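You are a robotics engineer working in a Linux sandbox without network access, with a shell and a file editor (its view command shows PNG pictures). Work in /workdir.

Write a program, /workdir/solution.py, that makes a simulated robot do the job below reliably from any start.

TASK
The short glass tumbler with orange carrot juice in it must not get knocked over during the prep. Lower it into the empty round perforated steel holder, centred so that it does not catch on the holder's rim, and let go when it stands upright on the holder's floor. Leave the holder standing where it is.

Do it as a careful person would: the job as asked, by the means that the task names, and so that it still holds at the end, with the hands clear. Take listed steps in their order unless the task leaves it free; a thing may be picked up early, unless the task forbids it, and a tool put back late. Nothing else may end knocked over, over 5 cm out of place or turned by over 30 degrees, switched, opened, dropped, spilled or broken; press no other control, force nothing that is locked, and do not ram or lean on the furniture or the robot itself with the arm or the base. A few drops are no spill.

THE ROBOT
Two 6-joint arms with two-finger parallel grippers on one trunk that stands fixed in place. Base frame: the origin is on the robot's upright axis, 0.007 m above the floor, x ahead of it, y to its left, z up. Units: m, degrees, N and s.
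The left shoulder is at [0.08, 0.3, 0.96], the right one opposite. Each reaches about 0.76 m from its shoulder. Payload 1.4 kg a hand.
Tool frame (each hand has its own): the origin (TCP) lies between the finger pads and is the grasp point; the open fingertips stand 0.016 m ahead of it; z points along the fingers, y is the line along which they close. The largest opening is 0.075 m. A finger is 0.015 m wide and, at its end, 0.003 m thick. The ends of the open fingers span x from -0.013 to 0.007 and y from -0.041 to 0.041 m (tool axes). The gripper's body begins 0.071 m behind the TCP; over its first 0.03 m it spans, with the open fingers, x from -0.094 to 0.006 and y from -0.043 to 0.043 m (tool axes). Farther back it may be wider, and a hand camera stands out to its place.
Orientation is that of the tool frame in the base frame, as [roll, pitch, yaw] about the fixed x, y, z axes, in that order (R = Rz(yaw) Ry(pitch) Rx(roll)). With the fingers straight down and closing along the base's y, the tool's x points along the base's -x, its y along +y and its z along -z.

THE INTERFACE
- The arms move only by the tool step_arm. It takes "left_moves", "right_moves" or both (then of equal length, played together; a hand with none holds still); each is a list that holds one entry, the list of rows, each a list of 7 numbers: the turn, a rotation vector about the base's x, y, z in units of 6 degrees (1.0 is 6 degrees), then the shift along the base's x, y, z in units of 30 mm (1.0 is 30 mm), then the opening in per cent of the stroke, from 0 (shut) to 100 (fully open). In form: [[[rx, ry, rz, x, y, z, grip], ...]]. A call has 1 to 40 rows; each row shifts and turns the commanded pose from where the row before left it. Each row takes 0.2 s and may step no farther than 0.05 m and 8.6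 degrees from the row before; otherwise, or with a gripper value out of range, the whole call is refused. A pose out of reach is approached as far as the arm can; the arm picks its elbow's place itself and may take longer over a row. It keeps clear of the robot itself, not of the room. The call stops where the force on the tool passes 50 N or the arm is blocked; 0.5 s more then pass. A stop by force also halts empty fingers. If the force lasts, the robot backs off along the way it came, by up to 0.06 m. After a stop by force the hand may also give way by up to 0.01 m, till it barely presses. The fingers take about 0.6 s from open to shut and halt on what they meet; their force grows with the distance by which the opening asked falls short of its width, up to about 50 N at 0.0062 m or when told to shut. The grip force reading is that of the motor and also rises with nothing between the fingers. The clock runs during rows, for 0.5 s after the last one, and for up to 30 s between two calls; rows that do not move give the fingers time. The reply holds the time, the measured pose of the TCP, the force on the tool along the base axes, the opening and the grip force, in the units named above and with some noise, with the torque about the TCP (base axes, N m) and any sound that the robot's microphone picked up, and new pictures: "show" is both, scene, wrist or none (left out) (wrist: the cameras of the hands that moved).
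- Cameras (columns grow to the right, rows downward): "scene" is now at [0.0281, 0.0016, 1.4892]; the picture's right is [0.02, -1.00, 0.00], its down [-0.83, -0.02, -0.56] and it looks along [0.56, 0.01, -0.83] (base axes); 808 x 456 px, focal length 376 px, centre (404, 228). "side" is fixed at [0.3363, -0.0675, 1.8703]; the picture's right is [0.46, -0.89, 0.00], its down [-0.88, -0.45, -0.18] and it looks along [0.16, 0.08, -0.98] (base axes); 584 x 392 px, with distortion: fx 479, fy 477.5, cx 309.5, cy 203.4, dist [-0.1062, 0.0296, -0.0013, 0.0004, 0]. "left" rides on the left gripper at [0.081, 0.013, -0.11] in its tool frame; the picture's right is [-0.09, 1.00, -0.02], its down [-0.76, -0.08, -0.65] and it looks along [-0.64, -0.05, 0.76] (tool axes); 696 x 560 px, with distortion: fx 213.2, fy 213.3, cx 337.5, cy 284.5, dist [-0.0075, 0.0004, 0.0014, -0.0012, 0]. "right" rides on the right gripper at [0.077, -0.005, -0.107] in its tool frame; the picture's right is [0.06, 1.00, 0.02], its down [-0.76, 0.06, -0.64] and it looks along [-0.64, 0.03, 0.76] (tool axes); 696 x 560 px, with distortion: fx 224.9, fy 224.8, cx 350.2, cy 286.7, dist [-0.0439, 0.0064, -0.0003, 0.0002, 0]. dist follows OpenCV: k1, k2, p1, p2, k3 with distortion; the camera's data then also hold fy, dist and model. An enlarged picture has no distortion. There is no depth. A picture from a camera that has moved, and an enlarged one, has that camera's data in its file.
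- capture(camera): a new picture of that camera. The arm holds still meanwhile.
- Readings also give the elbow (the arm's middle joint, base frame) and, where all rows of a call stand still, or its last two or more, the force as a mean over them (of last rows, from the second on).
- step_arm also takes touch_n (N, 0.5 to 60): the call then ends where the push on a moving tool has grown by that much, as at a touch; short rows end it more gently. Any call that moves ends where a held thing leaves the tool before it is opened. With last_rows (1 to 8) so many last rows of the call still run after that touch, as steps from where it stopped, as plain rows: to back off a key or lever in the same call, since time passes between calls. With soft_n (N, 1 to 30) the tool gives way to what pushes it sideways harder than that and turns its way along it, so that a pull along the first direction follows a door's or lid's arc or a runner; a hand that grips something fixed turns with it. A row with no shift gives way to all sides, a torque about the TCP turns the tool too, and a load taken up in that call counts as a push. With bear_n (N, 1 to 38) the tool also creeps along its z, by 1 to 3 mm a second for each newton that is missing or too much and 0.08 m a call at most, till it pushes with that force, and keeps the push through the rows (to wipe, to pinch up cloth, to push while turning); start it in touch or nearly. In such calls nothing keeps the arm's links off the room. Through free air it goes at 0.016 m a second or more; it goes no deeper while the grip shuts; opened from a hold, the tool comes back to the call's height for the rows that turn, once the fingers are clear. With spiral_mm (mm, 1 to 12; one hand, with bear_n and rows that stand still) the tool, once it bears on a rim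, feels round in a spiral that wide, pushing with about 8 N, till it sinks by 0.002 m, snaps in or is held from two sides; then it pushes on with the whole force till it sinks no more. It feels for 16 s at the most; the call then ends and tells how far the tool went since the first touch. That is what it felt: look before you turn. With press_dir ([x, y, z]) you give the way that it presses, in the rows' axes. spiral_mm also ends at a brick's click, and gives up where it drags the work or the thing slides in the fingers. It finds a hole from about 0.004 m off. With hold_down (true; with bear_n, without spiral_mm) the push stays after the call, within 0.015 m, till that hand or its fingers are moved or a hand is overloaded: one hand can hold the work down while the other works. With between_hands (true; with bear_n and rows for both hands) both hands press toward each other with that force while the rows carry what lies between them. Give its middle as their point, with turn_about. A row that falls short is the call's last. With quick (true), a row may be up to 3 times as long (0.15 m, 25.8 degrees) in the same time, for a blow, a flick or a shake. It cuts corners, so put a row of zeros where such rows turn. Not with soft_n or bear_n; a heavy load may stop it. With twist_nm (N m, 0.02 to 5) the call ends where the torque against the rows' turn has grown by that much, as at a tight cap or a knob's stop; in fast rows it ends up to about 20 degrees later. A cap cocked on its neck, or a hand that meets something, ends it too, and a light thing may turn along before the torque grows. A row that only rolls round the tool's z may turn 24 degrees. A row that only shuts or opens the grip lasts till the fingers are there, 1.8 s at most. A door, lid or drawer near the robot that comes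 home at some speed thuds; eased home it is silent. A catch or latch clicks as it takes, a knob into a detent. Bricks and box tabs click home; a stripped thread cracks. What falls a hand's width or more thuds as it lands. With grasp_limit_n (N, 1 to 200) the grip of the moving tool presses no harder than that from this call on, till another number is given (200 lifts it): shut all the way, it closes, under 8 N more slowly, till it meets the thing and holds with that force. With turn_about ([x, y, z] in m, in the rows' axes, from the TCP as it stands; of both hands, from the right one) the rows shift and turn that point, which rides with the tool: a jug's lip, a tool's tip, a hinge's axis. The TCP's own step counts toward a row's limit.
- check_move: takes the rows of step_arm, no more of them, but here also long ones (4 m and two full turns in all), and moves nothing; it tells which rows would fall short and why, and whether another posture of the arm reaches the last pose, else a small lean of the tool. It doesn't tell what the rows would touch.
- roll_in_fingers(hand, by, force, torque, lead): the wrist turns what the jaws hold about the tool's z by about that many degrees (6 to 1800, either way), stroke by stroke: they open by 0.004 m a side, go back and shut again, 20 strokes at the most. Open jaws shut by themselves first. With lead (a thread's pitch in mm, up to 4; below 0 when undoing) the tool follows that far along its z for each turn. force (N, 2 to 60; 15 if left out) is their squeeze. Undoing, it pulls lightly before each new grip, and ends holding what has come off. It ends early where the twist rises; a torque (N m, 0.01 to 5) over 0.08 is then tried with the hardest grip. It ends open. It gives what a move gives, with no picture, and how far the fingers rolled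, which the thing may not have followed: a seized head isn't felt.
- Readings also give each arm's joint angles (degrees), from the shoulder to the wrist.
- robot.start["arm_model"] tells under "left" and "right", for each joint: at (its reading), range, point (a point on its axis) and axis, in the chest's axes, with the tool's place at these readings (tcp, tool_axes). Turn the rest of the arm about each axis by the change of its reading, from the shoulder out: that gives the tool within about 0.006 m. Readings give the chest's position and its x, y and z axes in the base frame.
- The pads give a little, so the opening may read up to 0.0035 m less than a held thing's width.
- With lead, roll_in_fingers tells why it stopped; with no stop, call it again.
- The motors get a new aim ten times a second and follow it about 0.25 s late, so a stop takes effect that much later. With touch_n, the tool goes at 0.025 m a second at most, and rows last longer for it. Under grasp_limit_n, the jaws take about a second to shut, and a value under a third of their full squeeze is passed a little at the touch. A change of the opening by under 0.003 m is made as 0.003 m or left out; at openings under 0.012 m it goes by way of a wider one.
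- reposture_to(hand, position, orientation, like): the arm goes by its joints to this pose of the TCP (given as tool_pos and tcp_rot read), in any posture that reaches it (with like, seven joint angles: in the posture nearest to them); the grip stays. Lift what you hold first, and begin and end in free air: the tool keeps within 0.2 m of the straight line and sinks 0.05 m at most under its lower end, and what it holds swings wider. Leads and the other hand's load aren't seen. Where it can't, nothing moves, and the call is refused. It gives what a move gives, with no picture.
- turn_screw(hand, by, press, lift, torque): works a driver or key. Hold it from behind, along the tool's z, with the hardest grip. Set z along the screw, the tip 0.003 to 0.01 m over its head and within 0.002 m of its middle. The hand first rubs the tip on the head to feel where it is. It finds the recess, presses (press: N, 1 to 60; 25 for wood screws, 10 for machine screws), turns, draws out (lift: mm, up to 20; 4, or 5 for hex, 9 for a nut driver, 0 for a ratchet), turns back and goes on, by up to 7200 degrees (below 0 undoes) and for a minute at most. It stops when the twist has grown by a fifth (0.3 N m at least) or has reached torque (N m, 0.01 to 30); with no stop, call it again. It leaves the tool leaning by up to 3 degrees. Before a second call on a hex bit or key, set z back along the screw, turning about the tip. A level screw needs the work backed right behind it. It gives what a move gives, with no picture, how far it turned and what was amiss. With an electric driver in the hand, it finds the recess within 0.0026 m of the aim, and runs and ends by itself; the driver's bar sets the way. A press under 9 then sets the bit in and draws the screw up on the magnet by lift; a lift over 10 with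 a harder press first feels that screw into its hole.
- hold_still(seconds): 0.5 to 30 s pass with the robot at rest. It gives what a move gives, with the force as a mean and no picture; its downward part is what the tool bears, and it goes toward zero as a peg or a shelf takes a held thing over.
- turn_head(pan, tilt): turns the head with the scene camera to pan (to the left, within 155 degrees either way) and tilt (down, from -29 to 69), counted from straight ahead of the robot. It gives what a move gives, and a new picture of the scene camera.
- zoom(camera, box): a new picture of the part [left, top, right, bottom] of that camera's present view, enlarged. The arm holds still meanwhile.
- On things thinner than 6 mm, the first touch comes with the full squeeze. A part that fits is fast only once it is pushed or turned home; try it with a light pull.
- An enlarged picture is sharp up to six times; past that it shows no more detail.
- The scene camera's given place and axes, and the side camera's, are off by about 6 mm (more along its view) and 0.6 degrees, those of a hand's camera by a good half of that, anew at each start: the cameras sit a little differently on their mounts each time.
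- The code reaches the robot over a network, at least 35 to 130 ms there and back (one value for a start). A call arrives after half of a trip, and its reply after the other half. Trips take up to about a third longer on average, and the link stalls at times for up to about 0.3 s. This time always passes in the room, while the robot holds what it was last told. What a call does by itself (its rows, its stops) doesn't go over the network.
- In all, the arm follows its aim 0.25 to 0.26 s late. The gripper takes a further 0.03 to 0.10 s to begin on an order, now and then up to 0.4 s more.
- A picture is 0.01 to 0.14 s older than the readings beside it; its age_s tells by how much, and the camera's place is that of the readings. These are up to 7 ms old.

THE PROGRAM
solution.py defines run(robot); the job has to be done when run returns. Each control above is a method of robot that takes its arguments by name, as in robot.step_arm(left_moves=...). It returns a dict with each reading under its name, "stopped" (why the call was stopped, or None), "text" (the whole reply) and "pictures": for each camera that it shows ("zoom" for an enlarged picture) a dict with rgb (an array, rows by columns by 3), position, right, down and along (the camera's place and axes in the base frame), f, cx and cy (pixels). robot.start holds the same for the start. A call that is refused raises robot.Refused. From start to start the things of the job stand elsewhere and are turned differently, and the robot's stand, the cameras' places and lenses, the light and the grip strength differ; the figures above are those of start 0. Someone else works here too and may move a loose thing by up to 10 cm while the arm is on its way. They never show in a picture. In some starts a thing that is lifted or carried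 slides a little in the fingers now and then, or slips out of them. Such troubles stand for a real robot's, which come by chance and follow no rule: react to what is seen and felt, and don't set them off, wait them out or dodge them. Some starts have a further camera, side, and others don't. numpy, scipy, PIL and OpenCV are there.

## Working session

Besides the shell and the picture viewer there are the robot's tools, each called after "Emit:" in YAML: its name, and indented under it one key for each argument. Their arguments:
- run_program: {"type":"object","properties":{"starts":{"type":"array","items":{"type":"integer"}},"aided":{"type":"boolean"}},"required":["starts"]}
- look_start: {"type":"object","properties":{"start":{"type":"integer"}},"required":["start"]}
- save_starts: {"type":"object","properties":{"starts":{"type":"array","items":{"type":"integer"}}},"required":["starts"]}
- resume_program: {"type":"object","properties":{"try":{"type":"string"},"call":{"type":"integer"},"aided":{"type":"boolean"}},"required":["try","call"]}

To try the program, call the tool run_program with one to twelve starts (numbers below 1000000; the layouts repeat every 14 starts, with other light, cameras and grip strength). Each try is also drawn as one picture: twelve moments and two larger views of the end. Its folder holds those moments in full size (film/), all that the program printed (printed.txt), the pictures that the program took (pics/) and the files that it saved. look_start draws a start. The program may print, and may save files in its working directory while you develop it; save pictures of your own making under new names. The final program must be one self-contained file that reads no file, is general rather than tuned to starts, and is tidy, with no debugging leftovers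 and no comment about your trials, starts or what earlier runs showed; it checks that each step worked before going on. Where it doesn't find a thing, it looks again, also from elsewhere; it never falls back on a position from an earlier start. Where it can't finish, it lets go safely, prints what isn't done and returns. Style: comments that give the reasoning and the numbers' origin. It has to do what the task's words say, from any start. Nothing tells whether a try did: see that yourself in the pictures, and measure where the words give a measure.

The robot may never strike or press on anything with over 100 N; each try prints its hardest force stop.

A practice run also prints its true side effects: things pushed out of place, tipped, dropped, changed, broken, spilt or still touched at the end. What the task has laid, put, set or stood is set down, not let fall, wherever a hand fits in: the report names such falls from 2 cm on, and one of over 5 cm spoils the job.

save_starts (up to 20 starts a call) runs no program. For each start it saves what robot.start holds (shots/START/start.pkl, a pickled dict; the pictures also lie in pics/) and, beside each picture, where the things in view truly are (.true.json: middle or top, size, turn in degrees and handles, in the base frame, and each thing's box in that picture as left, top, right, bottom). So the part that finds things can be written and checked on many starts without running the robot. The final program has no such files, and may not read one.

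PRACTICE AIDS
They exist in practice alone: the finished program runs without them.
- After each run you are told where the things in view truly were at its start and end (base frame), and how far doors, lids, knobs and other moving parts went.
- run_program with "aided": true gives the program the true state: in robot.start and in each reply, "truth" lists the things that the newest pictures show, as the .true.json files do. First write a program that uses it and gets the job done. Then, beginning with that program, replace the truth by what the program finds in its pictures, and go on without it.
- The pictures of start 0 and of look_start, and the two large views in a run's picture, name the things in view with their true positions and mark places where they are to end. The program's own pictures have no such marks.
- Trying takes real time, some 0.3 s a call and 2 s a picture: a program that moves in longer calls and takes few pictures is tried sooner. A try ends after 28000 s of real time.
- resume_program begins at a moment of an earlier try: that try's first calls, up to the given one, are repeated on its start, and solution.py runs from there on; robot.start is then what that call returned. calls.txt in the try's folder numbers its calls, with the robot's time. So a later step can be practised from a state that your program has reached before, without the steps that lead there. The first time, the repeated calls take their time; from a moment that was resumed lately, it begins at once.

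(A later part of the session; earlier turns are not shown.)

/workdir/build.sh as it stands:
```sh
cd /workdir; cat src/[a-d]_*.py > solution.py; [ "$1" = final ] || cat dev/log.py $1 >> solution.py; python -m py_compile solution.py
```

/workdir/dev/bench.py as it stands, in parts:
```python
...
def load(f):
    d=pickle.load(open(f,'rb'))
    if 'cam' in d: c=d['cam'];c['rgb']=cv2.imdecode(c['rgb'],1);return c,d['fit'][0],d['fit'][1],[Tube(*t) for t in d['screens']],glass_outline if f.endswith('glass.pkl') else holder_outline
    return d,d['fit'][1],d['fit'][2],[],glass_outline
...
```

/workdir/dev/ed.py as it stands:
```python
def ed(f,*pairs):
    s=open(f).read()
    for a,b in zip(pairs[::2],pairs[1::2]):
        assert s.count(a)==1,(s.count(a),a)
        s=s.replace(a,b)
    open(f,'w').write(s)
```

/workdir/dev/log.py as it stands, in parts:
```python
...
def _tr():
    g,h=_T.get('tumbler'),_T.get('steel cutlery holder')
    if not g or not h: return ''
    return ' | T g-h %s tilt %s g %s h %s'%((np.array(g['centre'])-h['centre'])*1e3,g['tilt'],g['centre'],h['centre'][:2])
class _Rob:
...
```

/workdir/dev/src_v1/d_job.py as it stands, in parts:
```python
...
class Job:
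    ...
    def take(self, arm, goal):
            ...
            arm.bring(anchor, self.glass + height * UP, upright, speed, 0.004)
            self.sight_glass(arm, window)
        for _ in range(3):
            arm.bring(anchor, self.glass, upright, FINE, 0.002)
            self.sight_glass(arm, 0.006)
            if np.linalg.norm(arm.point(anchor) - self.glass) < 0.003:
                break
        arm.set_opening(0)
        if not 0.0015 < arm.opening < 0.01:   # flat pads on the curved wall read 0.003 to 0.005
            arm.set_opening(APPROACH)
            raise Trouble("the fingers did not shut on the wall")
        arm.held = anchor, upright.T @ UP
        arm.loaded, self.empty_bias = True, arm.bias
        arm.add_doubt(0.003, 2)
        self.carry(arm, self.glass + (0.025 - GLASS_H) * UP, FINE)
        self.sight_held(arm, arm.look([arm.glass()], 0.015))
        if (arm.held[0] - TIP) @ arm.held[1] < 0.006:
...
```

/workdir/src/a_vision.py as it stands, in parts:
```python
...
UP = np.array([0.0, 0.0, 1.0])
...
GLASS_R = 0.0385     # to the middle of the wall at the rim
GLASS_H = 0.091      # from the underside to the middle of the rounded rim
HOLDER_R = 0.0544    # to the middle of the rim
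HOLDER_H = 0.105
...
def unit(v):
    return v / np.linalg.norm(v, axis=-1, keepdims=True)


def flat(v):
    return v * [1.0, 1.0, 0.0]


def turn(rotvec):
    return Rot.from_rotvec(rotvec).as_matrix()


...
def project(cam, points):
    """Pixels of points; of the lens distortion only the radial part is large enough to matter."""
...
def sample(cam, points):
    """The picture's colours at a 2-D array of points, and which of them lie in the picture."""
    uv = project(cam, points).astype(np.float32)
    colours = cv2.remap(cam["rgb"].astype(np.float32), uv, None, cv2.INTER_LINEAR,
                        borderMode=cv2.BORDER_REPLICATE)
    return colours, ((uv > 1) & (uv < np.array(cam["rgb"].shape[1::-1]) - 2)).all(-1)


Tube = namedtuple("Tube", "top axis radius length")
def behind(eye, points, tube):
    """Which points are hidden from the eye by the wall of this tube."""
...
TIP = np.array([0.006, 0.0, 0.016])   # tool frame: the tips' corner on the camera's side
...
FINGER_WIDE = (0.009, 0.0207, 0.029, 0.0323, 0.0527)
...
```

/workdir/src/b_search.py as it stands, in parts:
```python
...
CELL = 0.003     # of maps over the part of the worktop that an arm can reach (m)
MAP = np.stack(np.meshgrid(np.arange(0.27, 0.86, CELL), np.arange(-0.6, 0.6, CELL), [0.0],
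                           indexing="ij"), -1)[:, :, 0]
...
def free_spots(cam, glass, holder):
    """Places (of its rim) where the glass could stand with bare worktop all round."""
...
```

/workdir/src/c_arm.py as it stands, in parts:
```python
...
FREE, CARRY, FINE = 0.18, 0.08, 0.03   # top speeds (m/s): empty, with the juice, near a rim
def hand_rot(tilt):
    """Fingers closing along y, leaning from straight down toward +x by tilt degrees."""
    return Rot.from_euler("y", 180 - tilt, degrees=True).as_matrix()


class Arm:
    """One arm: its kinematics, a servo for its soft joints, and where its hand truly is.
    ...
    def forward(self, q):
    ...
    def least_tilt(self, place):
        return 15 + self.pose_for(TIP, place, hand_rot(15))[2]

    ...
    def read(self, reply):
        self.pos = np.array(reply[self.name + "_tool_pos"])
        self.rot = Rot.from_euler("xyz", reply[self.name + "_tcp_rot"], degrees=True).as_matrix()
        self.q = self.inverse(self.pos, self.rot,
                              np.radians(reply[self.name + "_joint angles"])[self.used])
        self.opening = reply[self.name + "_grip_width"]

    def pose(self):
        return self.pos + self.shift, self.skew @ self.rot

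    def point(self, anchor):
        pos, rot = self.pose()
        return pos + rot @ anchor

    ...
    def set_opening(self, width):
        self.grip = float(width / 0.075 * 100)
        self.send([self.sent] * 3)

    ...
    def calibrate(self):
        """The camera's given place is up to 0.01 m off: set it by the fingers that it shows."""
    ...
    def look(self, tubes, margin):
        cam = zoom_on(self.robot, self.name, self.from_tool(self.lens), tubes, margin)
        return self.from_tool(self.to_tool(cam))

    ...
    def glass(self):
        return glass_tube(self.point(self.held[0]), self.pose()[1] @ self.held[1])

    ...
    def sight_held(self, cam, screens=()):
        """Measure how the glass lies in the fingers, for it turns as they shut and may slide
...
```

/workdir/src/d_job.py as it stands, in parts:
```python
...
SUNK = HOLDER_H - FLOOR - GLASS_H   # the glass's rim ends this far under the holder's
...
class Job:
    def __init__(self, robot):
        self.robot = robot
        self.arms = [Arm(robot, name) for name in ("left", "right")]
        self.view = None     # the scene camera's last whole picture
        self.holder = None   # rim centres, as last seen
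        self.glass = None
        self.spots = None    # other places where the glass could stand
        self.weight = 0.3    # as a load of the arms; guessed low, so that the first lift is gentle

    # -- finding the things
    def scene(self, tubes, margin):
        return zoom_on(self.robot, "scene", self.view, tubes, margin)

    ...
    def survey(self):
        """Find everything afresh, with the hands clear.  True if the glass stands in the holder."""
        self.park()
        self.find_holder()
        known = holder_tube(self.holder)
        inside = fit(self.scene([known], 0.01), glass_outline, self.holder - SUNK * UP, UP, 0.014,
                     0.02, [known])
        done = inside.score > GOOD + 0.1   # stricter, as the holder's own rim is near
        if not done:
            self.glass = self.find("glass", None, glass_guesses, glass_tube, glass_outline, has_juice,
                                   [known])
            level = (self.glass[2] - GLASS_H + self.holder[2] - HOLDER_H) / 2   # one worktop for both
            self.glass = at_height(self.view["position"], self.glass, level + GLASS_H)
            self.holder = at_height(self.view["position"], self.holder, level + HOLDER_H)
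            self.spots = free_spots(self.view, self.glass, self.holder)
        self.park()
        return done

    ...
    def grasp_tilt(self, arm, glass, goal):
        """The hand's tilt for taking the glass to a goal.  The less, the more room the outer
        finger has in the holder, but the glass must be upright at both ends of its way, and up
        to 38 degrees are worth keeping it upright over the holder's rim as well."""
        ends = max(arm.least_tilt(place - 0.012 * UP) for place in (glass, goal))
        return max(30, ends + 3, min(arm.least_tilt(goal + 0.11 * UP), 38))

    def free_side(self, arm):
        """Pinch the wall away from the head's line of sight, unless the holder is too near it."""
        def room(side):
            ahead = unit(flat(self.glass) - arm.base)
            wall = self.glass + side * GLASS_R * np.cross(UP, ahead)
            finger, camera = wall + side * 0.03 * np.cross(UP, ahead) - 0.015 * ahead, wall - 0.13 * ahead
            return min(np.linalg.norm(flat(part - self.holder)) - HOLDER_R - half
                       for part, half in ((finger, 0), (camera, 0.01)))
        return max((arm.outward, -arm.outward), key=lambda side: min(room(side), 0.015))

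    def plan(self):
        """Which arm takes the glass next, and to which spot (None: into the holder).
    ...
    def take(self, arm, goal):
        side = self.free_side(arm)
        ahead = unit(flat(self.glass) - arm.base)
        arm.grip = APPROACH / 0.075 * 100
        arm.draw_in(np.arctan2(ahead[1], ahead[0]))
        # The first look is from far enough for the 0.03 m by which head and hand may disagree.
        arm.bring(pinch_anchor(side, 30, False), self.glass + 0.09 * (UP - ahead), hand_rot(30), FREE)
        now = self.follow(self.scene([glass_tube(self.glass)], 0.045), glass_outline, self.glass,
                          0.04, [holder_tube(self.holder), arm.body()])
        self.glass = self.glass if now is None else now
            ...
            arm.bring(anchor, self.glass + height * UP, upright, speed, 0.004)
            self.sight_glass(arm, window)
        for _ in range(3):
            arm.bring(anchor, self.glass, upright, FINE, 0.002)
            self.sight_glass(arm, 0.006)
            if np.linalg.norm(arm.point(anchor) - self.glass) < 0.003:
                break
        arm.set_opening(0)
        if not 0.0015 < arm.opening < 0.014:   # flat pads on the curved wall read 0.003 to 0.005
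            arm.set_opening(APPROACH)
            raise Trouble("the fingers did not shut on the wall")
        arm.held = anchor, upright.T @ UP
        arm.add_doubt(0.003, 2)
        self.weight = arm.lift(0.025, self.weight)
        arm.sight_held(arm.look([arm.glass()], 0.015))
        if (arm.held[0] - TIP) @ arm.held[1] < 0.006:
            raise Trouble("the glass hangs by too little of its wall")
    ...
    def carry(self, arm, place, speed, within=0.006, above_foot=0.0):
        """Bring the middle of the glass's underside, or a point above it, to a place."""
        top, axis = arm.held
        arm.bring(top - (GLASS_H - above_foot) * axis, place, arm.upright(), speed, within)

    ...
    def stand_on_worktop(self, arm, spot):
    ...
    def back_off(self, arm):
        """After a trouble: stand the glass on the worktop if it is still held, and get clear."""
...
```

```bash
cd /workdir && sed -n 46,246p src/a_vision.py; cat src/b_search.py
```

```text
def at_height(eye, point, height):
    """The point moved along its line of sight to a height: one picture tells distance worst."""
    return point + (point - eye) * (height - point[2]) / (point - eye)[2]


def project(cam, points):
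    """Pixels of points; of the lens distortion only the radial part is large enough to matter."""
    v = points - cam["position"]
    depth = np.maximum(v @ cam["along"], 1e-3)
    x, y = v @ cam["right"] / depth, v @ cam["down"] / depth
    k1, k2 = cam.get("dist", (0, 0))[:2]
    r2 = np.minimum(x * x + y * y, 4)
    scale = cam["f"] * (1 + k1 * r2 + k2 * r2 * r2)
    return np.stack([scale * x + cam["cx"] - 0.5, scale * y + cam["cy"] - 0.5], -1)


def sample(cam, points):
    """The picture's colours at a 2-D array of points, and which of them lie in the picture."""
    uv = project(cam, points).astype(np.float32)
    colours = cv2.remap(cam["rgb"].astype(np.float32), uv, None, cv2.INTER_LINEAR,
                        borderMode=cv2.BORDER_REPLICATE)
    return colours, ((uv > 1) & (uv < np.array(cam["rgb"].shape[1::-1]) - 2)).all(-1)


Tube = namedtuple("Tube", "top axis radius length")


def behind(eye, points, tube):
    """Which points are hidden from the eye by the wall of this tube."""
    start, ray = eye - tube.top, points - eye
    s = start - (start @ tube.axis) * tube.axis
    r = ray - np.outer(ray @ tube.axis, tube.axis)
    a, b = (r * r).sum(1), r @ s
    disc = b * b - a * (s @ s - tube.radius ** 2)
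    k = (-b + np.sqrt(np.maximum(disc, 0)) * [[-1], [1]]) / a
    depth = -(start @ tube.axis + k * (ray @ tube.axis))
    return (disc > 0) & ((k > 0) & (k < 1) & (depth > 0) & (depth < tube.length)).any(0)


# ---------------------------------------------------------------- outlines
# An outline is a list of (points, outward normals, kind of edge), about one point a millimetre.

def facing(eye, top, axis):
    """Two directions across the axis: toward the eye, and sideways."""
    near = unit(eye - top - axis * ((eye - top) @ axis))
    return near, np.cross(axis, near)


def arc(eye, top, axis, radius, depth, half_angle, count):
    near, side = facing(eye, top, axis)
    angle = np.radians(half_angle) * ((np.arange(count)[:, None] + 0.5) * 2 / count - 1)
    out = near * np.cos(angle) + side * np.sin(angle)
    points = top - axis * depth + radius * out
    return points, unit(np.cross(points - eye, np.cross(axis, out)))


def flanks(eye, top, axis, radii, depths, count):
    """The left and right silhouette of a cone between two depths under the rim."""
    near, side = facing(eye, top, axis)
    radius = np.tile(np.linspace(*radii, count), 2)[:, None]
    depth = np.tile(np.linspace(*depths, count), 2)[:, None]
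    cos = np.minimum(radius / ((eye - top) @ near), 0.99)
    out = near * cos + side * np.sqrt(1 - cos ** 2) * np.repeat([1, -1], count)[:, None]
    return top - axis * depth + radius * out, out


def glass_outline(eye, top, axis, up=None):
    """The dark rim, the tapering wall, the juice's level surface, its floor and the underside."""
    level, up = top - 0.0553 * axis, axis if up is None else up
    return [(*arc(eye, top, axis, GLASS_R, 0, 180, 240), "glass rim"),
            (*flanks(eye, top, axis, (0.0391, 0.0346), (0.005, 0.083), 64), "plain"),
            (*arc(eye, level, up, 0.0360, 0, 55, 68), "crisp"),
            (*arc(eye, level, up, -0.0355, 0.001, 55, 68), "plain"),
            (*arc(eye, top, axis, 0.0352, 0.0779, 65, 80), "crisp"),
            (*arc(eye, top, axis, 0.0342, 0.0897, 70, 80), "plain")]


def holder_outline(eye, top, axis):
    return [(*arc(eye, top, axis, HOLDER_R, 0, 180, 320), "steel rim"),
            (*flanks(eye, top, axis, (0.055, 0.055), (0.005, 0.1), 64), "plain")]


# A finger as the hand camera sees it: thickness and width by the distance from its tip (m).
TIP = np.array([0.006, 0.0, 0.016])   # tool frame: the tips' corner on the camera's side
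FINGER_ALONG = (0.0, 0.012, 0.024, 0.030, 0.060)
FINGER_THICK = (0.0025, 0.0047, 0.0067, 0.0083, 0.0211)
FINGER_WIDE = (0.009, 0.0207, 0.029, 0.0323, 0.0527)


def finger_outline(eye, tcp, rot, opening):
    """Of each open finger, the near edge of its back and the far edge of its gripping face."""
    s = np.linspace(0.001, FINGER_ALONG[-1], 60)
    thick, wide = np.interp(s, FINGER_ALONG, FINGER_THICK), np.interp(s, FINGER_ALONG, FINGER_WIDE)
    parts = []
    for sign in (1, -1):
        for x, y in ((0 * s, thick), (-wide, 0 * s)):
            points = tcp + (TIP + np.c_[x, sign * (opening / 2 + y), -s]) @ rot.T
            normals = unit(np.cross(points - eye, np.gradient(points, axis=0)))
            parts.append((points, normals, "plain"))
    return parts


# ---------------------------------------------------------------- fitting

PITCH = 0.0002   # spacing of the samples across an edge (m)
PAD = 12         # samples beyond the window that the filters need
RUN = 4          # points averaged along an edge, against grain and the worktop's speckle
GOOD = 0.45      # a true outline scores from 0.55 up, one laid on clutter about 0.25

Fit = namedtuple("Fit", "score seen points normals top axis up", defaults=[UP])


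def edge_strength(colours, kind):
    """How well (0 to 1.5) each place on strips across an outline looks like this kind of edge."""
    def runs(values):
        return values.reshape(-1, RUN, *values.shape[1:]).mean(1)

    # Logarithms make brightness and colour cast drop out of differences.
    log = ndi.gaussian_filter1d(np.log(colours + 12), 1.5, axis=1)
    tone = log @ np.float32([[1 / 3, 2, 1.2], [1 / 3, -2, 0], [1 / 3, 0, -1.2]])
    # A true edge changes across the outline but not along it; speckle and clutter do both.
    across = np.linalg.norm(np.gradient(runs(tone), axis=1), axis=2)
    along = np.linalg.norm(np.diff(tone.reshape(-1, RUN, *tone.shape[1:]), axis=1), axis=3).mean(1)
    edge = across ** 2 / (across ** 2 + (0.5 * along + 0.02) ** 2)
    if kind == "plain":
        return edge
    if kind == "crisp":   # the juice's edges are so strong that only their peak may count
        return 1.5 * edge * across / (ndi.maximum_filter1d(across, 25, axis=1) + 1e-6)
    # A rim is two edges 2 mm apart, with a darker (glass) or greyer (steel) band between them.
    band = runs(log[..., 0] if kind == "glass rim" else 2 * tone[..., 1])
    band = ndi.gaussian_filter1d(band, 2.5, axis=1)
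    dip = np.maximum(np.minimum(np.roll(band, 10, 1), np.roll(band, -10, 1)) - band + 0.03, 0)
    return 0.75 * (np.sqrt(np.roll(edge, 5, 1) * np.roll(edge, -5, 1)) + dip / (dip + 0.15))


def best_shift(strength, shifts, so_far):
    """The pose changes, in units of their spread, that put an outline on the strongest edges.

    shifts tells by how many samples each change moves each strip.  There are false edges all
    about, so this is a random search that narrows on blurred strips, not a descent.  Changes that
    hardly move the outline, as along the line of sight, are tried widely to the end.
    """
    rng = np.random.default_rng(0)
    half = strength.shape[1] // 2
    gains, directions = np.linalg.eigh(shifts.T @ shifts / len(shifts))
    best, reach = np.zeros((1, len(gains))), 0.25 * half
    for level in range(7):
        count = 2000 if level else 6000
        steps = rng.normal(size=(count, len(gains))) / np.sqrt(1 + level / 2 + gains / reach ** 2)
        tries = np.vstack([best, best[rng.integers(len(best), size=count)] + steps @ directions.T])
        blur = 0.05 * half * 0.6 ** level
        soft = ndi.maximum_filter1d(strength, 1 + 2 * int(blur), axis=1)
        soft = ndi.gaussian_filter1d(soft, max(0.7, blur), axis=1)
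        soft[:, [0, -1]] = strength.mean()   # outside the window: what any place scores
        index = np.clip(np.rint(tries @ shifts.T).astype(int) + half, 0, 2 * half)
        score = soft[np.arange(len(soft)), index].mean(1) - 0.002 * ((tries + so_far) ** 2).sum(1)
        best = tries[np.argsort(-score)[:max(5, 80 >> level)]]
        reach = 0.08 * half * 0.6 ** level
    return best.mean(0), score.max()


def fit(cam, outline, top, axis, window, tilt, screens=(), slope=0.0):
    """Fit an outline within about window (m) and tilt (rad) of a guess; screens are Tubes.

    A held glass need not be upright, so its juice gets a vertical of its own, within slope (rad).
    """
    eye = cam["position"]
    across = np.array(facing(eye, top, axis))
    spread = 0.6 * np.array([window] * 3 + [tilt] * 2 + [slope] * (2 if slope else 0))

    def posed(change):
        spins = (change * spread)[3:].reshape(-1, 2) @ across
        return top + (change * spread)[:3], *(turn(spin) @ v for spin, v in zip(spins, (axis, UP)))

    def runs(parts, column=0):
        return np.vstack([part[column] for part in parts]).reshape(-1, RUN, 3).mean(1)

    change = np.zeros(len(spread))
    while True:
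        half = int(window / PITCH)
        offsets = np.arange(-half - PAD, half + PAD + 1)[:, None] * PITCH
        parts = outline(eye, *posed(change))
        strength, shown = [], []
        for points, normals, kind in parts:
            colours, inside = sample(cam, points[:, None] + normals[:, None] * offsets)
            strength.append(edge_strength(colours, kind)[:, PAD:-PAD])
            shown.append(inside[:, half + PAD].reshape(-1, RUN).all(1))
        points, normals, shown = runs(parts), runs(parts, 1), np.concatenate(shown)
        for tube in screens:
            shown &= ~behind(eye, points, tube)
        if shown.mean() < 0.15:
            return Fit(0.0, shown.mean(), points, normals, top, axis)
        moved = [runs(outline(eye, *posed(change + step))) for step in 0.01 * np.eye(len(change))]
        shifts = ((moved - points) * normals).sum(2).T / 0.01 / PITCH
        step, score = best_shift(np.vstack(strength)[shown], shifts[shown], change)
        change += step
        if window < 0.002:
            return Fit(score, shown.mean(), points[shown], normals[shown], *posed(change))
        window = max(0.45 * window, 0.0015)


# ---------------------------------------------------------------- searching the worktop

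CELL = 0.003     # of maps over the part of the worktop that an arm can reach (m)
MAP = np.stack(np.meshgrid(np.arange(0.27, 0.86, CELL), np.arange(-0.6, 0.6, CELL), [0.0],
                           indexing="ij"), -1)[:, :, 0]


def ring_mean(values, inner, outer):
    n = int(outer / CELL)
    radius = np.hypot(*np.mgrid[-n:n + 1, -n:n + 1]) * CELL
    ring = ((radius >= inner) & (radius <= outer)).astype(np.float32)
    return cv2.filter2D(values, -1, ring / ring.sum())


def roundness(layers, radius):
    """For each cell, how well (up to 1) the layers' edges follow a circle round it."""
    slopes = [[ndi.gaussian_filter(layer, 0.8, order=order) for order in ((1, 0), (0, 1))]
              for layer in layers]
    total = 0
    for angle in np.arange(32) * np.pi / 16:
        c, s = np.cos(angle), np.sin(angle)
        radial = sum(abs(c * gx + s * gy) for gx, gy in slopes)
        along = sum(abs(c * gy - s * gx) for gx, gy in slopes)
        follows = ndi.maximum_filter((radial - along) / (radial + along + 0.05), 2)
        total += ndi.shift(follows, -radius / CELL * np.array([c, s]), order=0) / 32
    return total


def peaks(score, height, count=5):
    top = np.argwhere((score == ndi.maximum_filter(score, 21)) & (score > 0))
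    top = sorted(map(tuple, top), key=lambda cell: -score[cell])
    return [MAP[cell] + height * UP for cell in top[:count]]


def orangeness(colours):
    """High for orange, nought for red, yellow and grey."""
    return np.maximum(-np.diff(colours, axis=-1).max(-1), 0)


def glass_guesses(cam):
    """Places with a bright, warm disc (the juice's top, which may burn out to yellow) over an
    orange side, the best first.  The juice stands from 0.012 to 0.04 m above the worktop."""
    colours, inside = sample(cam, MAP + (WORKTOP + 0.04) * UP)
    warm = np.clip(3 * (colours[..., 0] - colours[..., 2]), 0, colours[..., 0]) / 200
    disc = ring_mean(warm, 0, 0.027) - ring_mean(warm, 0.04, 0.055)
    wall = MAP + 0.035 * unit(flat(cam["position"] - MAP)) + (WORKTOP + 0.026) * UP
    side = ring_mean(orangeness(sample(cam, wall)[0]), 0, 0.012) / 200
    score = roundness([warm], 0.032) + np.minimum(disc, 0.3) + np.minimum(side, 0.25)
    return peaks(score * inside, WORKTOP + GLASS_H)


def holder_guesses(cam):
    """Places with a circle of the rim's size that is greyer inside than out, the best first."""
    colours, inside = sample(cam, MAP + (WORKTOP + HOLDER_H) * UP)
    log = np.log(colours + 12)
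    tint = log.max(-1) - log.min(-1)
    grey = ring_mean(tint, 0.06, 0.07) - ring_mean(tint, 0, 0.048)
    score = roundness([log.mean(-1), 2 * tint], HOLDER_R) + np.clip(grey, 0, 0.2)
    return peaks(score * inside, WORKTOP + HOLDER_H)


def near_wall(cam, found, radius, depths):
    """The near third of a thing's wall, unrolled: a row for each depth, a column a degree."""
    rows = [arc(cam["position"], found.top, found.axis, radius, d, 60, 120)[0] for d in depths]
    return sample(cam, np.array(rows))[0]


def has_juice(cam, found):
    """Juice, seen through the lower half of the wall, is far redder than blue."""
    colours = near_wall(cam, found, 0.035, np.arange(0.03, 0.078, 0.002))
    return np.percentile(colours[..., 0] - colours[..., 2], 75) > 70


def is_perforated(cam, found):
    """The holes repeat every 15 degrees round the wall, which tells the holder from any cup."""
    wall = near_wall(cam, found, HOLDER_R, np.arange(0.015, 0.095, 0.001)).mean(-1)
    wall -= ndi.uniform_filter1d(wall, 15, axis=1)
    return np.corrcoef(wall[:, 15:].ravel(), wall[:, :-15].ravel())[0, 1] > 0.4


def free_spots(cam, glass, holder):
    """Places (of its rim) where the glass could stand with bare worktop all round."""
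    ground = MAP + (glass[2] - GLASS_H) * UP
    colours, inside = sample(cam, ground)
    log = np.log(cv2.GaussianBlur(colours, None, 0.006 / CELL) + 12)
    log -= np.median(log[np.linalg.norm(flat(MAP - (holder + glass) / 2), axis=-1) < 0.14], 0)
    bare = inside & (abs(log.mean(-1)) < 0.5) & (np.ptp(log, axis=-1) < 0.2)   # shadows pass
    itself = Tube(glass + 0.01 * UP, UP, GLASS_R + 0.015, 0.2)
    bare |= behind(cam["position"], ground.reshape(-1, 3), itself).reshape(bare.shape)
    bare |= np.linalg.norm(flat(MAP - glass), axis=-1) < itself.radius
    # The worktop's front face looks like 0.02 m more of it.
    bare &= np.roll(bare, int(0.02 / CELL), axis=0)
    free = ndi.distance_transform_edt(bare) * CELL > GLASS_R + 0.02
    return MAP[::4, ::4][free[::4, ::4]] + glass[2] * UP
```

```bash
cd /workdir && python - <<'EOF'
import json,glob
f=sorted(glob.glob('/workdir/shots/2/pics/*scene*.true.json'))[0]
for t in json.load(open(f))['things'][:7]: print(str(t)[:260])
import collections,numpy as np
c=collections.defaultdict(list)
for d in glob.glob('/workdir/shots/*'):
    th={}
    for f in glob.glob(d+'/pics/*.true.json'):
        for t in json.load(open(f))['things']: th[t['name']]=t
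    for n,t in th.items():
        if 'centre' in t and 'size' in t: c[n].append(t['size'])
for n,v in c.items(): print(n,len(v),np.round(np.mean(v,0),3))
EOF
```

```text
{'name': 'tumbler', 'centre': [0.625, -0.076, 0.966], 'size': [0.08, 0.078, 0.092], 'yaw': -39.0, 'tilt': 0, 'foot_top_z': [0.92, 1.012], 'box': [442, 163, 483, 219]}
{'name': 'cutlery holder', 'top': [0.467, 0.044, 0.922], 'size': [0.07, 0.07], 'yaw': 142.0}
{'name': 'water bottle', 'centre': [0.498, 0.236, 1.007], 'size': [0.068, 0.066, 0.174], 'yaw': -149.0, 'tilt': 0, 'foot_top_z': [0.92, 1.094], 'box': [275, 183, 321, 255]}
{'name': 'white bottle cap', 'centre': [0.498, 0.236, 1.089], 'size': [0.03, 0.03, 0.016], 'yaw': -149.0, 'tilt': 0, 'foot_top_z': [1.081, 1.097], 'box': [275, 171, 296, 190]}
{'name': 'steel cutlery holder', 'centre': [0.467, 0.044, 0.973], 'size': [0.11, 0.11, 0.106], 'yaw': 142.0, 'tilt': 0, 'foot_top_z': [0.92, 1.026], 'box': [366, 203, 431, 286]}
{'name': 'tea towel', 'centre': [0.508, 0.572, 0.923], 'corners': [[0.613, 0.402, 0.921], [0.636, 0.729, 0.92], [0.409, 0.743, 0.922], [0.382, 0.414, 0.921]], 'top_z': 0.936, 'own_corners': [[0.382, 0.414, 0.921], [0.387, 0.415, 0.922], [0.386, 0.422, 0.924], 
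{'name': 'deli tub lid', 'centre': [0.53, -0.269, 1.012], 'size': [0.084, 0.084, 0.01], 'yaw': 12.0, 'tilt': 0, 'foot_top_z': [1.007, 1.017], 'box': [547, 197, 595, 232]}
tumbler 40 [0.08  0.078 0.092]
cooking spray can 3 [0.053 0.053 0.197]
grey spray cap 3 [0.05  0.05  0.047]
steel cutlery holder 40 [0.11  0.11  0.106]
marker pen 5 [0.135 0.02  0.018]
tongs 12 [0.269 0.045 0.03 ]
spinach leaf 36 [0.046 0.021 0.009]
kale sprig 32 [0.071 0.056 0.041]
water bottle 4 [0.068 0.066 0.174]
white bottle cap 4 [0.03  0.03  0.016]
deli tub lid 6 [0.084 0.084 0.01 ]
small deli tub 6 [0.076 0.076 0.093]
carrot chunk 29 [0.053 0.029 0.028]
apple piece 13 [0.068 0.054 0.036]
salt lid 4 [0.084 0.084 0.003]
salt canister 4 [0.081 0.081 0.133]
measuring jug 6 [0.173 0.12  0.145]
pulp cup 5 [0.097 0.095 0.111]
olive oil bottle 6 [0.063 0.061 0.193]
green oil cap 3 [0.034 0.034 0.021]
cotton candy 2 [0.098 0.098 0.182]
red pitcher 3 [0.184 0.132 0.256]
pitcher lid 3 [0.139 0.139 0.03 ]
```

```bash
cd /workdir && python - <<'EOF'
import json,glob,numpy as np
rows=[]
for d in glob.glob('/workdir/shots/*'):
    s=int(d.split('/')[-1]);th={}
    for f in glob.glob(d+'/pics/*.true.json'):
        for t in json.load(open(f))['things']: th[t['name']]=t
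    o=['%s(%.2f,%.2f)'%(n.split()[-1][:6],*t['centre'][:2]) for n,t in sorted(th.items()) if 'size' in t and 'centre' in t and t['size'][2]>0.08 and n not in('tumbler','steel cutlery holder')]
    rows.append((s%14,s,'g(%.2f,%.2f) h(%.2f,%.2f)'%(*th['tumbler']['centre'][:2],*th['steel cutlery holder']['centre'][:2]),' '.join(o)))
for r in sorted(rows): print(*r)
EOF
```

```text
0 0 g(0.55,-0.18) h(0.59,0.17) 
0 14 g(0.55,-0.18) h(0.59,0.17) 
0 1400 g(0.55,-0.18) h(0.59,0.17) 
0 2800 g(0.55,-0.18) h(0.59,0.17) 
1 1 g(0.48,-0.09) h(0.46,0.09) jug(0.49,-0.37)
1 15 g(0.48,-0.09) h(0.46,0.09) jug(0.49,-0.37)
1 2801 g(0.48,-0.09) h(0.46,0.09) jug(0.49,-0.37)
2 2 g(0.62,-0.08) h(0.47,0.04) tub(0.53,-0.27) bottle(0.50,0.24)
2 16 g(0.62,-0.08) h(0.47,0.04) tub(0.53,-0.27) bottle(0.50,0.24)
2 1402 g(0.62,-0.08) h(0.47,0.04) tub(0.53,-0.27) bottle(0.50,0.24)
2 2802 g(0.62,-0.08) h(0.47,0.04) tub(0.53,-0.27) bottle(0.50,0.24)
3 3 g(0.45,-0.00) h(0.51,0.15) can(0.50,0.36)
3 17 g(0.45,-0.00) h(0.51,0.15) can(0.50,0.36)
3 2803 g(0.45,-0.00) h(0.51,0.15) can(0.50,0.36)
4 4 g(0.54,-0.01) h(0.53,0.17) bottle(0.69,0.34)
4 18 g(0.54,-0.01) h(0.53,0.17) bottle(0.69,0.34)
4 2804 g(0.54,-0.01) h(0.53,0.17) bottle(0.69,0.34)
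5 5 g(0.48,-0.06) h(0.50,0.23) 
5 19 g(0.48,-0.06) h(0.50,0.23) 
5 2805 g(0.48,-0.06) h(0.50,0.23) 
6 6 g(0.66,-0.23) h(0.61,0.07) jug(0.62,-0.47)
6 1406 g(0.66,-0.23) h(0.61,0.07) jug(0.62,-0.47)
6 2806 g(0.66,-0.23) h(0.61,0.07) jug(0.62,-0.47)
7 7 g(0.64,-0.15) h(0.50,-0.08) 
7 1407 g(0.64,-0.15) h(0.50,-0.08) 
7 2807 g(0.64,-0.15) h(0.50,-0.08) 
8 8 g(0.43,-0.08) h(0.55,0.22) canist(0.47,0.38)
8 2808 g(0.43,-0.08) h(0.55,0.22) canist(0.47,0.38)
9 9 g(0.63,-0.11) h(0.61,0.11) cup(0.80,0.18)
9 1409 g(0.63,-0.11) h(0.61,0.11) cup(0.80,0.18)
9 2809 g(0.63,-0.11) h(0.61,0.11) cup(0.80,0.18)
10 10 g(0.61,-0.20) h(0.61,0.13) bottle(0.78,-0.10) pitche(0.59,-0.45)
10 1410 g(0.61,-0.20) h(0.61,0.13) bottle(0.78,-0.10) pitche(0.59,-0.45)
10 2810 g(0.61,-0.20) h(0.61,0.13) bottle(0.78,-0.10) pitche(0.59,-0.45)
11 11 g(0.47,-0.10) h(0.45,0.14) candy(0.57,-0.27) cup(0.66,-0.09) tub(0.45,0.34)
11 2811 g(0.47,-0.10) h(0.45,0.14) candy(0.57,-0.27) cup(0.66,-0.09) tub(0.45,0.34)
12 12 g(0.57,0.00) h(0.57,0.12) canist(0.50,0.33)
12 2812 g(0.57,0.00) h(0.57,0.12) canist(0.50,0.33)
13 13 g(0.55,0.02) h(0.51,0.31) 
13 2813 g(0.55,0.02) h(0.51,0.31) 
```

```bash
cd /workdir && cat > dev/x_drop.py <<'EOF'

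DEPTH=[0]
def pinch_anchor(side, tilt, into_holder):
    cos, tan = np.cos(np.radians(tilt)), np.tan(np.radians(tilt))
    depth = DEPTH[0]
    past = (depth * tan - FINGER_WIDE[0] * cos) / 2
    return TIP + hand_rot(tilt).T @ [-past, -side * GLASS_R, depth]
SEQ=[(32,0),(10,0),(25,0),(15,0),(20,0),(32,0),(10,0)]
def run(robot):
    robot=_Rob(robot)
    j=Job(robot)
    for a in j.arms: a.calibrate()
    for k,(d,roll) in enumerate(SEQ):
        DEPTH[0]=d*1e-3
        try:
            j.survey()
            if k==0: home=j.glass.copy()
            arm=min(j.arms,key=lambda a:a.least_tilt(j.glass))
            left=np.cross(UP,unit(flat(j.glass)-arm.base))
            side=1 if (home-j.glass+0.01*unit(j.glass-j.holder))@left>0 else -1
            j.free_side=lambda a:side
            j.take(arm,j.glass)
            foot = arm.point(arm.held[0] - GLASS_H * arm.held[1])
            j.carry(arm,flat(foot)+(j.holder[2]-HOLDER_H+0.045)*UP,FINE,0.003)
            robot.capture(camera=arm.name);g0=np.array(_T['tumbler']['centre']);w0=arm.opening;d0=(arm.held[0]-TIP)@arm.held[1];tl=np.degrees(np.arccos(-arm.pose()[1][2,2]))
            r=robot.step_arm(**{arm.name+'_moves':[[[0,0,0,0,0,0,(w0+0.003)/0.075*100]]]});w1=r[arm.name+'_grip_width']
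            r=robot.hold_still(seconds=1.5);arm.read(r)
            robot.capture(camera=arm.name);robot.capture(camera='scene');g1=np.array(_T['tumbler']['centre'])
            print('d %.0f tilt %.0f load %.2f w %.1f->%.1f'%(d0*1e3,tl,arm.load,w0*1e3,w1*1e3),'moved %.0f dz %.0f'%(np.linalg.norm(flat(g1-g0))*1e3,(g1-g0)[2]*1e3),'tilt',_T['tumbler']['tilt'])
            if _T['tumbler']['tilt']>60: return
            arm.sent=(arm.pos,arm.rot) if r['stopped'] else arm.sent
            if g1[2]>g0[2]-0.03:
                arm.set_opening(0);arm.sight_held(arm.look([arm.glass()], 0.015));j.stand_on_worktop(arm,j.glass)
            else:
                arm.held=None
                try: j.back_off(arm)
                except Trouble: j.back_off(arm)
        except Trouble as e:
            print(d,str(e)[:50],_tr()[:50]);return
EOF
sh build.sh dev/x_drop.py
```

```text
(no output)
```

Emit:
run_program:
  starts: [19,27]
  aided: true

```text
start 19: the program ran to its end; ended at 115 s after 84 calls; force stops 0; side effects: glass tipped; spilled 79 ml or g; something was spilt; picture: runs/024_start19/film.png
truly, at the start (base frame, m): tumbler middle [0.48, -0.061, 0.959], turned -114.0 degrees; tea towel middle [0.471, 0.618, 0.916], its own corners [[0.367, 0.445, 0.914], [0.371, 0.447, 0.916], [0.37, 0.453, 0.917], [0.37, 0.458, 0.92]], 26% lying open; steel cutlery holder middle [0.499, 0.232, 0.966], turned -41.0 degrees; second prep counter cupboard door middle [0.415, -0.29, 0.519], turned to 0.0 degrees (shut 0.0, open 94.0); spinach leaf middle [0.688, -0.403, 0.995], turned -110.0 degrees; spinach leaf middle [0.701, -0.349, 0.992], turned -122.0 degrees; carrot chunk middle [0.71, -0.352, 0.978], turned -107.0 degrees; kale sprig middle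 [0.699, -0.425, 0.979], turned -75.0 degrees; kale sprig middle [0.725, -0.39, 0.957], turned 68.0 degrees; kale sprig middle [0.734, -0.267, 0.987], turned -70.0 degrees; carrot chunk middle [0.736, -0.329, 0.989], turned -102.0 degrees; kale sprig middle [0.744, -0.294, 0.966], turned -142.0 degrees
truly, at the end (base frame, m): tumbler middle [0.505, -0.156, 0.951], turned 176.0 degrees; cutlery holder top [0.499, 0.232, 0.916], turned -41.0 degrees; apple piece middle [0.726, -0.189, 1.002], turned -96.0 degrees; apple piece middle [0.754, -0.15, 1.002], turned -60.0 degrees; steel cutlery holder middle [0.499, 0.232, 0.966], turned -41.0 degrees; apple piece middle [0.753, -0.211, 0.987], turned -135.0 degrees; kale sprig middle [0.734, -0.267, 0.987], turned -70.0 degrees; apple piece middle [0.797, -0.183, 0.996], turned -93.0 degrees; apple piece middle [0.779, -0.232, 0.988], turned -115.0 degrees; tea towel middle [0.471, 0.618, 0.916], its own corners [[0.367, 0.445, 0.914], [0.371, 0.447, 0.916], [0.37, 0.453, 0.917], [0.37, 0.458, 0.92]], 26% lying open; spinach leaf middle [0.701, -0.349, 0.992], turned -122.0 degrees; tongs middle [0.695, 0.237, 0.928], turned -76.0 degrees; carrot chunk middle [0.736, -0.329, 0.989], turned -102.0 degrees; kale sprig middle [0.791, -0.272, 0.985], turned -93.0 degrees; apple piece middle [0.84, -0.18, 0.965], turned -44.0 degrees; carrot chunk middle [0.71, -0.352, 0.978], turned -107.0 degrees
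truly, parts that move: second prep counter cupboard door turns from 0 (shut) to 94 (open) degrees: 0 at the start, 0 to 0 on the way, 0 at the end
d 32 tilt 38 load 0.39 w 6.5->8.6 moved 45 dz -46 tilt 0
d 10 tilt 38 load 0.32 w 3.2->6.8 moved 15 dz -43 tilt 0
d 24 tilt 39 load 0.31 w 5.4->9.0 moved 79 dz -53 tilt 87

start 27: the program ran to its end; ended at 89 s after 59 calls; force stops 0; side effects: glass tipped; spilled 79 ml or g; glass was dropped, not set down; something was spilt; picture: runs/024_start27/film.png
truly, at the start (base frame, m): tumbler middle [0.55, 0.018, 0.954], turned -40.0 degrees; steel cutlery holder middle [0.507, 0.308, 0.961], turned -71.0 degrees; tea towel middle [0.459, 0.687, 0.91], its own corners [[0.36, 0.511, 0.909], [0.365, 0.513, 0.91], [0.363, 0.52, 0.912], [0.363, 0.525, 0.914]], 26% lying open; second prep counter cupboard door middle [0.428, -0.222, 0.513], turned to 0.0 degrees (shut 0.0, open 94.0); spinach leaf middle [0.705, -0.328, 0.989], turned -108.0 degrees; kale sprig middle [0.716, -0.349, 0.974], turned -73.0 degrees; spinach leaf middle [0.716, -0.273, 0.986], turned -121.0 degrees; carrot chunk middle [0.724, -0.276, 0.973], turned -106.0 degrees; kale sprig middle [0.741, -0.314, 0.951], turned 69.0 degrees
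truly, at the end (base frame, m): tumbler middle [0.646, -0.002, 0.945], turned -92.0 degrees; green oil cap middle [0.729, 0.039, 1.094], turned -80.0 degrees; olive oil bottle middle [0.729, 0.039, 1.004], turned -80.0 degrees; apple piece middle [0.736, -0.112, 0.996], turned -95.0 degrees; apple piece middle [0.764, -0.073, 0.996], turned -58.0 degrees; apple piece middle [0.764, -0.134, 0.981], turned -134.0 degrees; kale sprig middle [0.752, -0.189, 0.982], turned -73.0 degrees; apple piece middle [0.769, -0.17, 0.96], turned 5.0 degrees; apple piece middle [0.807, -0.104, 0.989], turned -92.0 degrees; apple piece middle [0.792, -0.151, 0.98], turned -110.0 degrees; kale sprig middle [0.758, -0.217, 0.96], turned -140.0 degrees; spinach leaf middle [0.716, -0.273, 0.986], turned -121.0 degrees; carrot chunk middle [0.75, -0.252, 0.983], turned -101.0 degrees; carrot chunk middle [0.725, -0.276, 0.973], turned -106.0 degrees; kale sprig middle [0.805, -0.194, 0.98], turned -104.0 degrees; apple piece middle [0.846, -0.102, 0.961], turned -45.0 degrees
truly, parts that move: second prep counter cupboard door turns from 0 (shut) to 94 (open) degrees: 0 at the start, 0 to 0 on the way, 0 at the end
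d 32 tilt 40 load 0.28 w 6.8->9.6 moved 7 dz -44 tilt 0
d 8 tilt 43 load 0.30 w 3.1->6.2 moved 93 dz -54 tilt 87
```

```bash
cd /workdir && python - <<'EOF'
import json,glob,collections
c=collections.Counter()
for d in glob.glob('/workdir/shots/*'):
    th={}
    for f in glob.glob(d+'/pics/*.true.json'):
        for t in json.load(open(f))['things']: th[t['name']]=t
    c[str(th['tumbler']['size'])+str(th['steel cutlery holder']['size'])]+=1
print(c)
EOF
grep -h -E 'follow_holder|sight_both_holder' runs/01[34]_*/log.txt | awk '{print $1,$2,$4,$6}' | sed 's/f[0-9]*_//' | awk '{k=$1" "$2; n[k]++; if($3<0.45) b[k]=b[k]" "$3"/"$4} END{for(k in n) print k,n[k],"bad:",b[k]}'; grep -h -E 'follow_glass' runs/01[34]_*/log.txt | awk '{printf "%s/%s ",$4,$6}'; cat dev/sum.sh; cat dev/ed.py
```

```text
Counter({'[0.08, 0.078, 0.092][0.11, 0.11, 0.106]': 40})
sight_both_holder W 108 bad: 
follow_holder S 108 bad:  0.41/0.46
0.76/1.00 0.76/1.00 0.71/1.00 0.75/1.00 0.78/0.82 0.79/1.00 0.75/1.00 0.77/0.86 0.65/1.00 0.76/1.00 0.80/1.00 0.80/0.86 0.80/1.00 0.80/1.00 0.82/1.00 0.75/1.00 0.75/0.84 0.75/1.00 0.79/1.00 0.75/1.00 0.75/1.00 0.78/1.00 0.77/1.00 0.70/1.00 0.81/1.00 for d in "$@"; do echo "== $d"; grep -E '^## (plan|take|sight_both|stand|let_go|back_off)|survey_|find_' $d/log.txt | sed -E 's/shift \[[^]]*\] skew \[[^]]*\]//; s/ g \[[^]]*\]//; s/ da \[.*//; s/ +/ /g' | cut -c1-170; done
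def ed(f,*pairs):
    s=open(f).read()
    for a,b in zip(pairs[::2],pairs[1::2]):
        assert s.count(a)==1,(s.count(a),a)
        s=s.replace(a,b)
    open(f,'w').write(s)
```

```bash
cd /workdir && cat > dev/clear.py <<'EOF'
import pickle,os,sys,json,glob
exec(''.join(open(f).read() for f in sorted(glob.glob('src/[a-d]_*.py'))))
np.set_printoptions(suppress=True,precision=3,linewidth=200)
for d in sys.argv[1:]:
    s=int(d.split('start')[1])%14
    class R: start=pickle.load(open(f'shots/{s}/start.pkl','rb'))
    th={}
    for f in glob.glob(f'shots/{s}/pics/*.true.json'):
        for t in json.load(open(f))['things']: th[t['name']]=t
    arms={n:Arm(R,n) for n in('left','right')}
    obs={n:t for n,t in th.items() if 'size' in t and 'centre' in t and t['size'][2]>0.08 and n!='tumbler'}
    best={}
    for m in pickle.load(open(d+'/moves.pkl','rb')):
        a=arms[m['arm']]
        for u in np.linspace(0,1,8):
            p,r,ax,pv=a.forward(m['q0']+(m['goal']-m['q0'])*u)
            parts=[('cam',p+r@[0.081,0,-0.11],0.03)]+[('body',p+r@[-0.044,y,z],0.05) for z in(-0.11,-0.16) for y in(-0.01,0.01)]+[('fore',pv[2]+(pv[3]-pv[2])*k,0.045) for k in(0,.3,.6,1)]+[('wrist',pv[4],0.045)]
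            for n,t in obs.items():
                for k,c,rad in parts:
                    h=max(np.linalg.norm(c[:2]-t['centre'][:2])-max(t['size'][:2])/2,0);v=max(c[2]-t['foot_top_z'][1],0)
                    g=np.hypot(h,v)-rad
                    if g<best.get(n,(9,))[0]: best[n]=(g,k)
    print(d[5:],s,' '.join('%s %.0f %s;'%(n.split()[-1],g*1e3,k) for n,(g,k) in best.items()))
EOF
python dev/clear.py runs/012_* runs/013_* runs/014_* runs/022_start30
```

```text
012_start0 0 holder 54 body;
012_start12 12 canister 95 body; holder 45 body;
012_start2 2 bottle 83 body; holder 46 body; tub 50 cam;
012_start6 6 jug 73 body; holder 36 body;
012_start7 7 holder 41 body;
012_start9 9 holder 22 cam; cup 160 body;
013_start15 1 jug 117 body; holder 17 cam;
013_start18 4 holder 29 cam; bottle 130 body;
013_start19 5 holder 49 body;
013_start20 6 jug 73 body; holder 40 body;
013_start22 8 canister 47 cam; holder 44 body;
013_start23 9 holder 35 body; cup 156 body;
013_start24 10 pitcher 46 body; holder 42 body; bottle 148 body;
013_start26 12 canister 108 body; holder 47 body;
014_start1 1 jug 86 body; holder 142 body;
014_start11 11 tub 166 body; candy 88 wrist; holder 55 cam; cup 131 body;
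014_start23 9 holder 35 body; cup 168 body;
014_start24 10 pitcher 47 wrist; holder 42 body; bottle 145 body;
014_start27 13 holder 44 body;
014_start28 0 holder 39 body;
014_start30 2 bottle 82 body; holder 47 body; tub 11 cam;
014_start31 3 can 70 body; holder 41 body;
022_start30 2 bottle 82 body; holder 111 cam; tub 7 cam;
```

```bash
cd /workdir && cp -r src dev/src_v2 && python - <<'EOF'
exec(open('dev/ed.py').read())
s=open('src/b_search.py').read()
i=s.index('def free_spots')
s=s[:i]+'''def map_worktop(cam, glass, holder):
    """Where the glass could stand with bare worktop all round (as places of its rim), and where
    other things are.  Bare is what has the colour of the worktop between glass and holder."""
    def covered_by(top, radius):
        tube = Tube(top + 0.01 * UP, UP, radius + 0.015, 0.2)
        hidden = behind(cam["position"], ground.reshape(-1, 3), tube).reshape(MAP.shape[:2])
        return hidden | (np.linalg.norm(flat(MAP - top), axis=-1) < tube.radius)

    ground = MAP + (glass[2] - GLASS_H) * UP
    colours, inside = sample(cam, ground)
    log = np.log(cv2.GaussianBlur(colours, None, 0.006 / CELL) + 12)
    log -= np.median(log[np.linalg.norm(flat(MAP - (holder + glass) / 2), axis=-1) < 0.14], 0)
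    bare = inside & (abs(log.mean(-1)) < 0.5) & (np.ptp(log, axis=-1) < 0.2)   # shadows pass
    bare |= covered_by(glass, GLASS_R)
    patches = ndi.label(ndi.binary_opening(bare, iterations=3))[0]
    largest = np.argwhere(patches == np.bincount(patches[patches > 0]).argmax())
    hull = cv2.convexHull(largest[:, ::-1].astype(np.int32))
    worktop = cv2.fillConvexPoly(np.zeros(bare.shape, np.uint8), hull, 1) > 0
    worktop &= np.roll(worktop, int(0.02 / CELL), axis=0)   # its front face looks like 0.02 m more
    free = ndi.distance_transform_edt(worktop & bare) * CELL > GLASS_R + 0.02
    things = ndi.binary_opening(worktop & ~bare & ~covered_by(holder, HOLDER_R), iterations=5)
    return MAP[::4, ::4][free[::4, ::4]] + glass[2] * UP, MAP[::2, ::2][things[::2, ::2]]
'''
open('src/b_search.py','w').write(s)
ed('src/d_job.py',
'''        self.spots = None    # other places where the glass could stand
''','''        self.spots = None    # other places where the glass could stand
        self.things = None   # points of the worktop that other things cover
''',
'self.spots = free_spots(self.view, self.glass, self.holder)','self.spots, self.things = map_worktop(self.view, self.glass, self.holder)',
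'''    def free_side(self, arm):
        """Pinch the wall away from the head's line of sight, unless the holder is too near it."""
        def room(side):
            ahead = unit(flat(self.glass) - arm.base)
            wall = self.glass + side * GLASS_R * np.cross(UP, ahead)
            finger, camera = wall + side * 0.03 * np.cross(UP, ahead) - 0.015 * ahead, wall - 0.13 * ahead
            return min(np.linalg.norm(flat(part - self.holder)) - HOLDER_R - half
                       for part, half in ((finger, 0), (camera, 0.01)))
        return max((arm.outward, -arm.outward), key=lambda side: min(room(side), 0.015))
''','''    def free_side(self, arm, goal):
        """Pinch the wall away from the head's line of sight, unless that brings the outer finger
        or the hand's camera, which hangs low behind the fingers, near the holder or another thing."""
        def beside(place, across, back):
            ahead = unit(flat(place) - arm.base)
            return flat(place) + across * np.cross(UP, ahead) - back * ahead

        def room(side):
            finger = beside(self.glass, side * (GLASS_R + 0.03), 0.015)
            cameras = [beside(place, side * GLASS_R, 0.135) for place in (self.glass, goal)]
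            gaps = [apart(cameras[0], self.holder) - HOLDER_R - 0.01]
            gaps += [apart(camera, self.things).min(initial=1) - 0.06 for camera in cameras]
            return min(0.02, apart(finger, self.holder) - HOLDER_R, *gaps)

        return max((arm.outward, -arm.outward), key=room)
''',
'side = self.free_side(arm)','side = self.free_side(arm, goal)',
'< arm.opening < 0.014:','< arm.opening < 0.01:')
ed('src/a_vision.py','''def turn(rotvec):''','''def apart(a, b):
    """Distance as seen from above."""
    return np.linalg.norm(flat(a - b), axis=-1)


def turn(rotvec):''')
EOF
cat > dev/t_plan.py <<'EOF'
import pickle,os,sys,time,json,glob
exec(''.join(open(f).read() for f in sorted(glob.glob('src/[a-d]_*.py'))))
np.set_printoptions(suppress=True,precision=3,linewidth=200)
ims=[]
for d in sys.argv[1:]:
    s=int(d.split('start')[-1])%14
    class R: start=pickle.load(open(f'shots/{s}/start.pkl','rb'))
    f=sorted(glob.glob(d+'/pics/*scene.json'))
    f=[x for x in f if not x.endswith('000_scene.json')][0]
    cam={k:np.array(v) if isinstance(v,list) else v for k,v in json.load(open(f)).items()};cam['rgb']=cv2.imread(f[:-4]+'png')[:,:,::-1].copy()
    l=[x for x in open(d+'/log.txt') if x.startswith('## plan')][0]
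    j=Job(R)
    j.glass,j.holder=[np.array(l.split(k+' [')[1].split(']')[0].split(),float)/1e3 for k in('glass','holder')]
    j.spots,j.things=map_worktop(cam,j.glass,j.holder)
    im=cam['rgb'][:,:,::-1].copy()
    for u,v in project(cam,j.spots-GLASS_H*UP): cv2.circle(im,(int(u),int(v)),1,(255,0,255),-1)
    for u,v in project(cam,j.things+(j.glass[2]-GLASS_H)*UP): cv2.circle(im,(int(u),int(v)),0,(255,255,0),-1)
    out=[]
    for k in range(4):
        arm,spot=j.plan();goal=j.holder-SUNK*UP if spot is None else spot
        out.append('%s %s tilt %.0f %s'%(arm.name,'out' if j.free_side(arm,goal)==arm.outward else 'IN',j.grasp_tilt(arm,j.glass,goal),spot))
        if spot is None: break
        j.glass=spot;u,v=project(cam,spot-GLASS_H*UP);cv2.circle(im,(int(u),int(v)),5,(0,255,0),-1)
    print(s,' | '.join(out));cv2.putText(im,str(s),(130,130),0,1,(0,0,255),2);ims.append(im[90:350,120:690])
while len(ims)%3: ims.append(ims[0]*0)
cv2.imwrite('my/plan.png',np.vstack([np.hstack(ims[i:i+3]) for i in range(0,len(ims),3)]))
EOF
cat $(ls runs/014_start28/pics/*scene.json | sed -n 2p) | head -c 400; echo
python dev/t_plan.py runs/014_start28 runs/014_start1 runs/014_start30 runs/014_start31 runs/013_start18 runs/013_start19 runs/013_start20 runs/012_start7 runs/013_start22 runs/014_start23 runs/014_start24 runs/014_start11 runs/013_start26 runs/014_start27
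```

```text
{"position": [0.0368, -0.0001, 1.5006], "right": [-0.0014, -1.0, 0.0], "down": [-0.7421, 0.001, -0.6703], "along": [0.6703, -0.0009, -0.7421], "f": 333.8, "cx": 404.0, "cy": 228.0, "age_s": 0.039}
0 right out tilt 33 [ 0.45  -0.096  0.997] | left out tilt 38 None
1 right out tilt 38 None
2 right IN tilt 48 None
3 left out tilt 38 None
4 left out tilt 42 None
5 left out tilt 35 None
6 right out tilt 48 [ 0.546 -0.048  1.024] | left IN tilt 48 None
7 right out tilt 46 None
8 left out tilt 38 None
9 right out tilt 51 [ 0.618 -0.024  1.012] | left IN tilt 56 None
10 right out tilt 40 [ 0.558 -0.012  0.997] | left out tilt 43 None
11 left out tilt 40 None
12 left IN tilt 44 None
13 left out tilt 40 None
```

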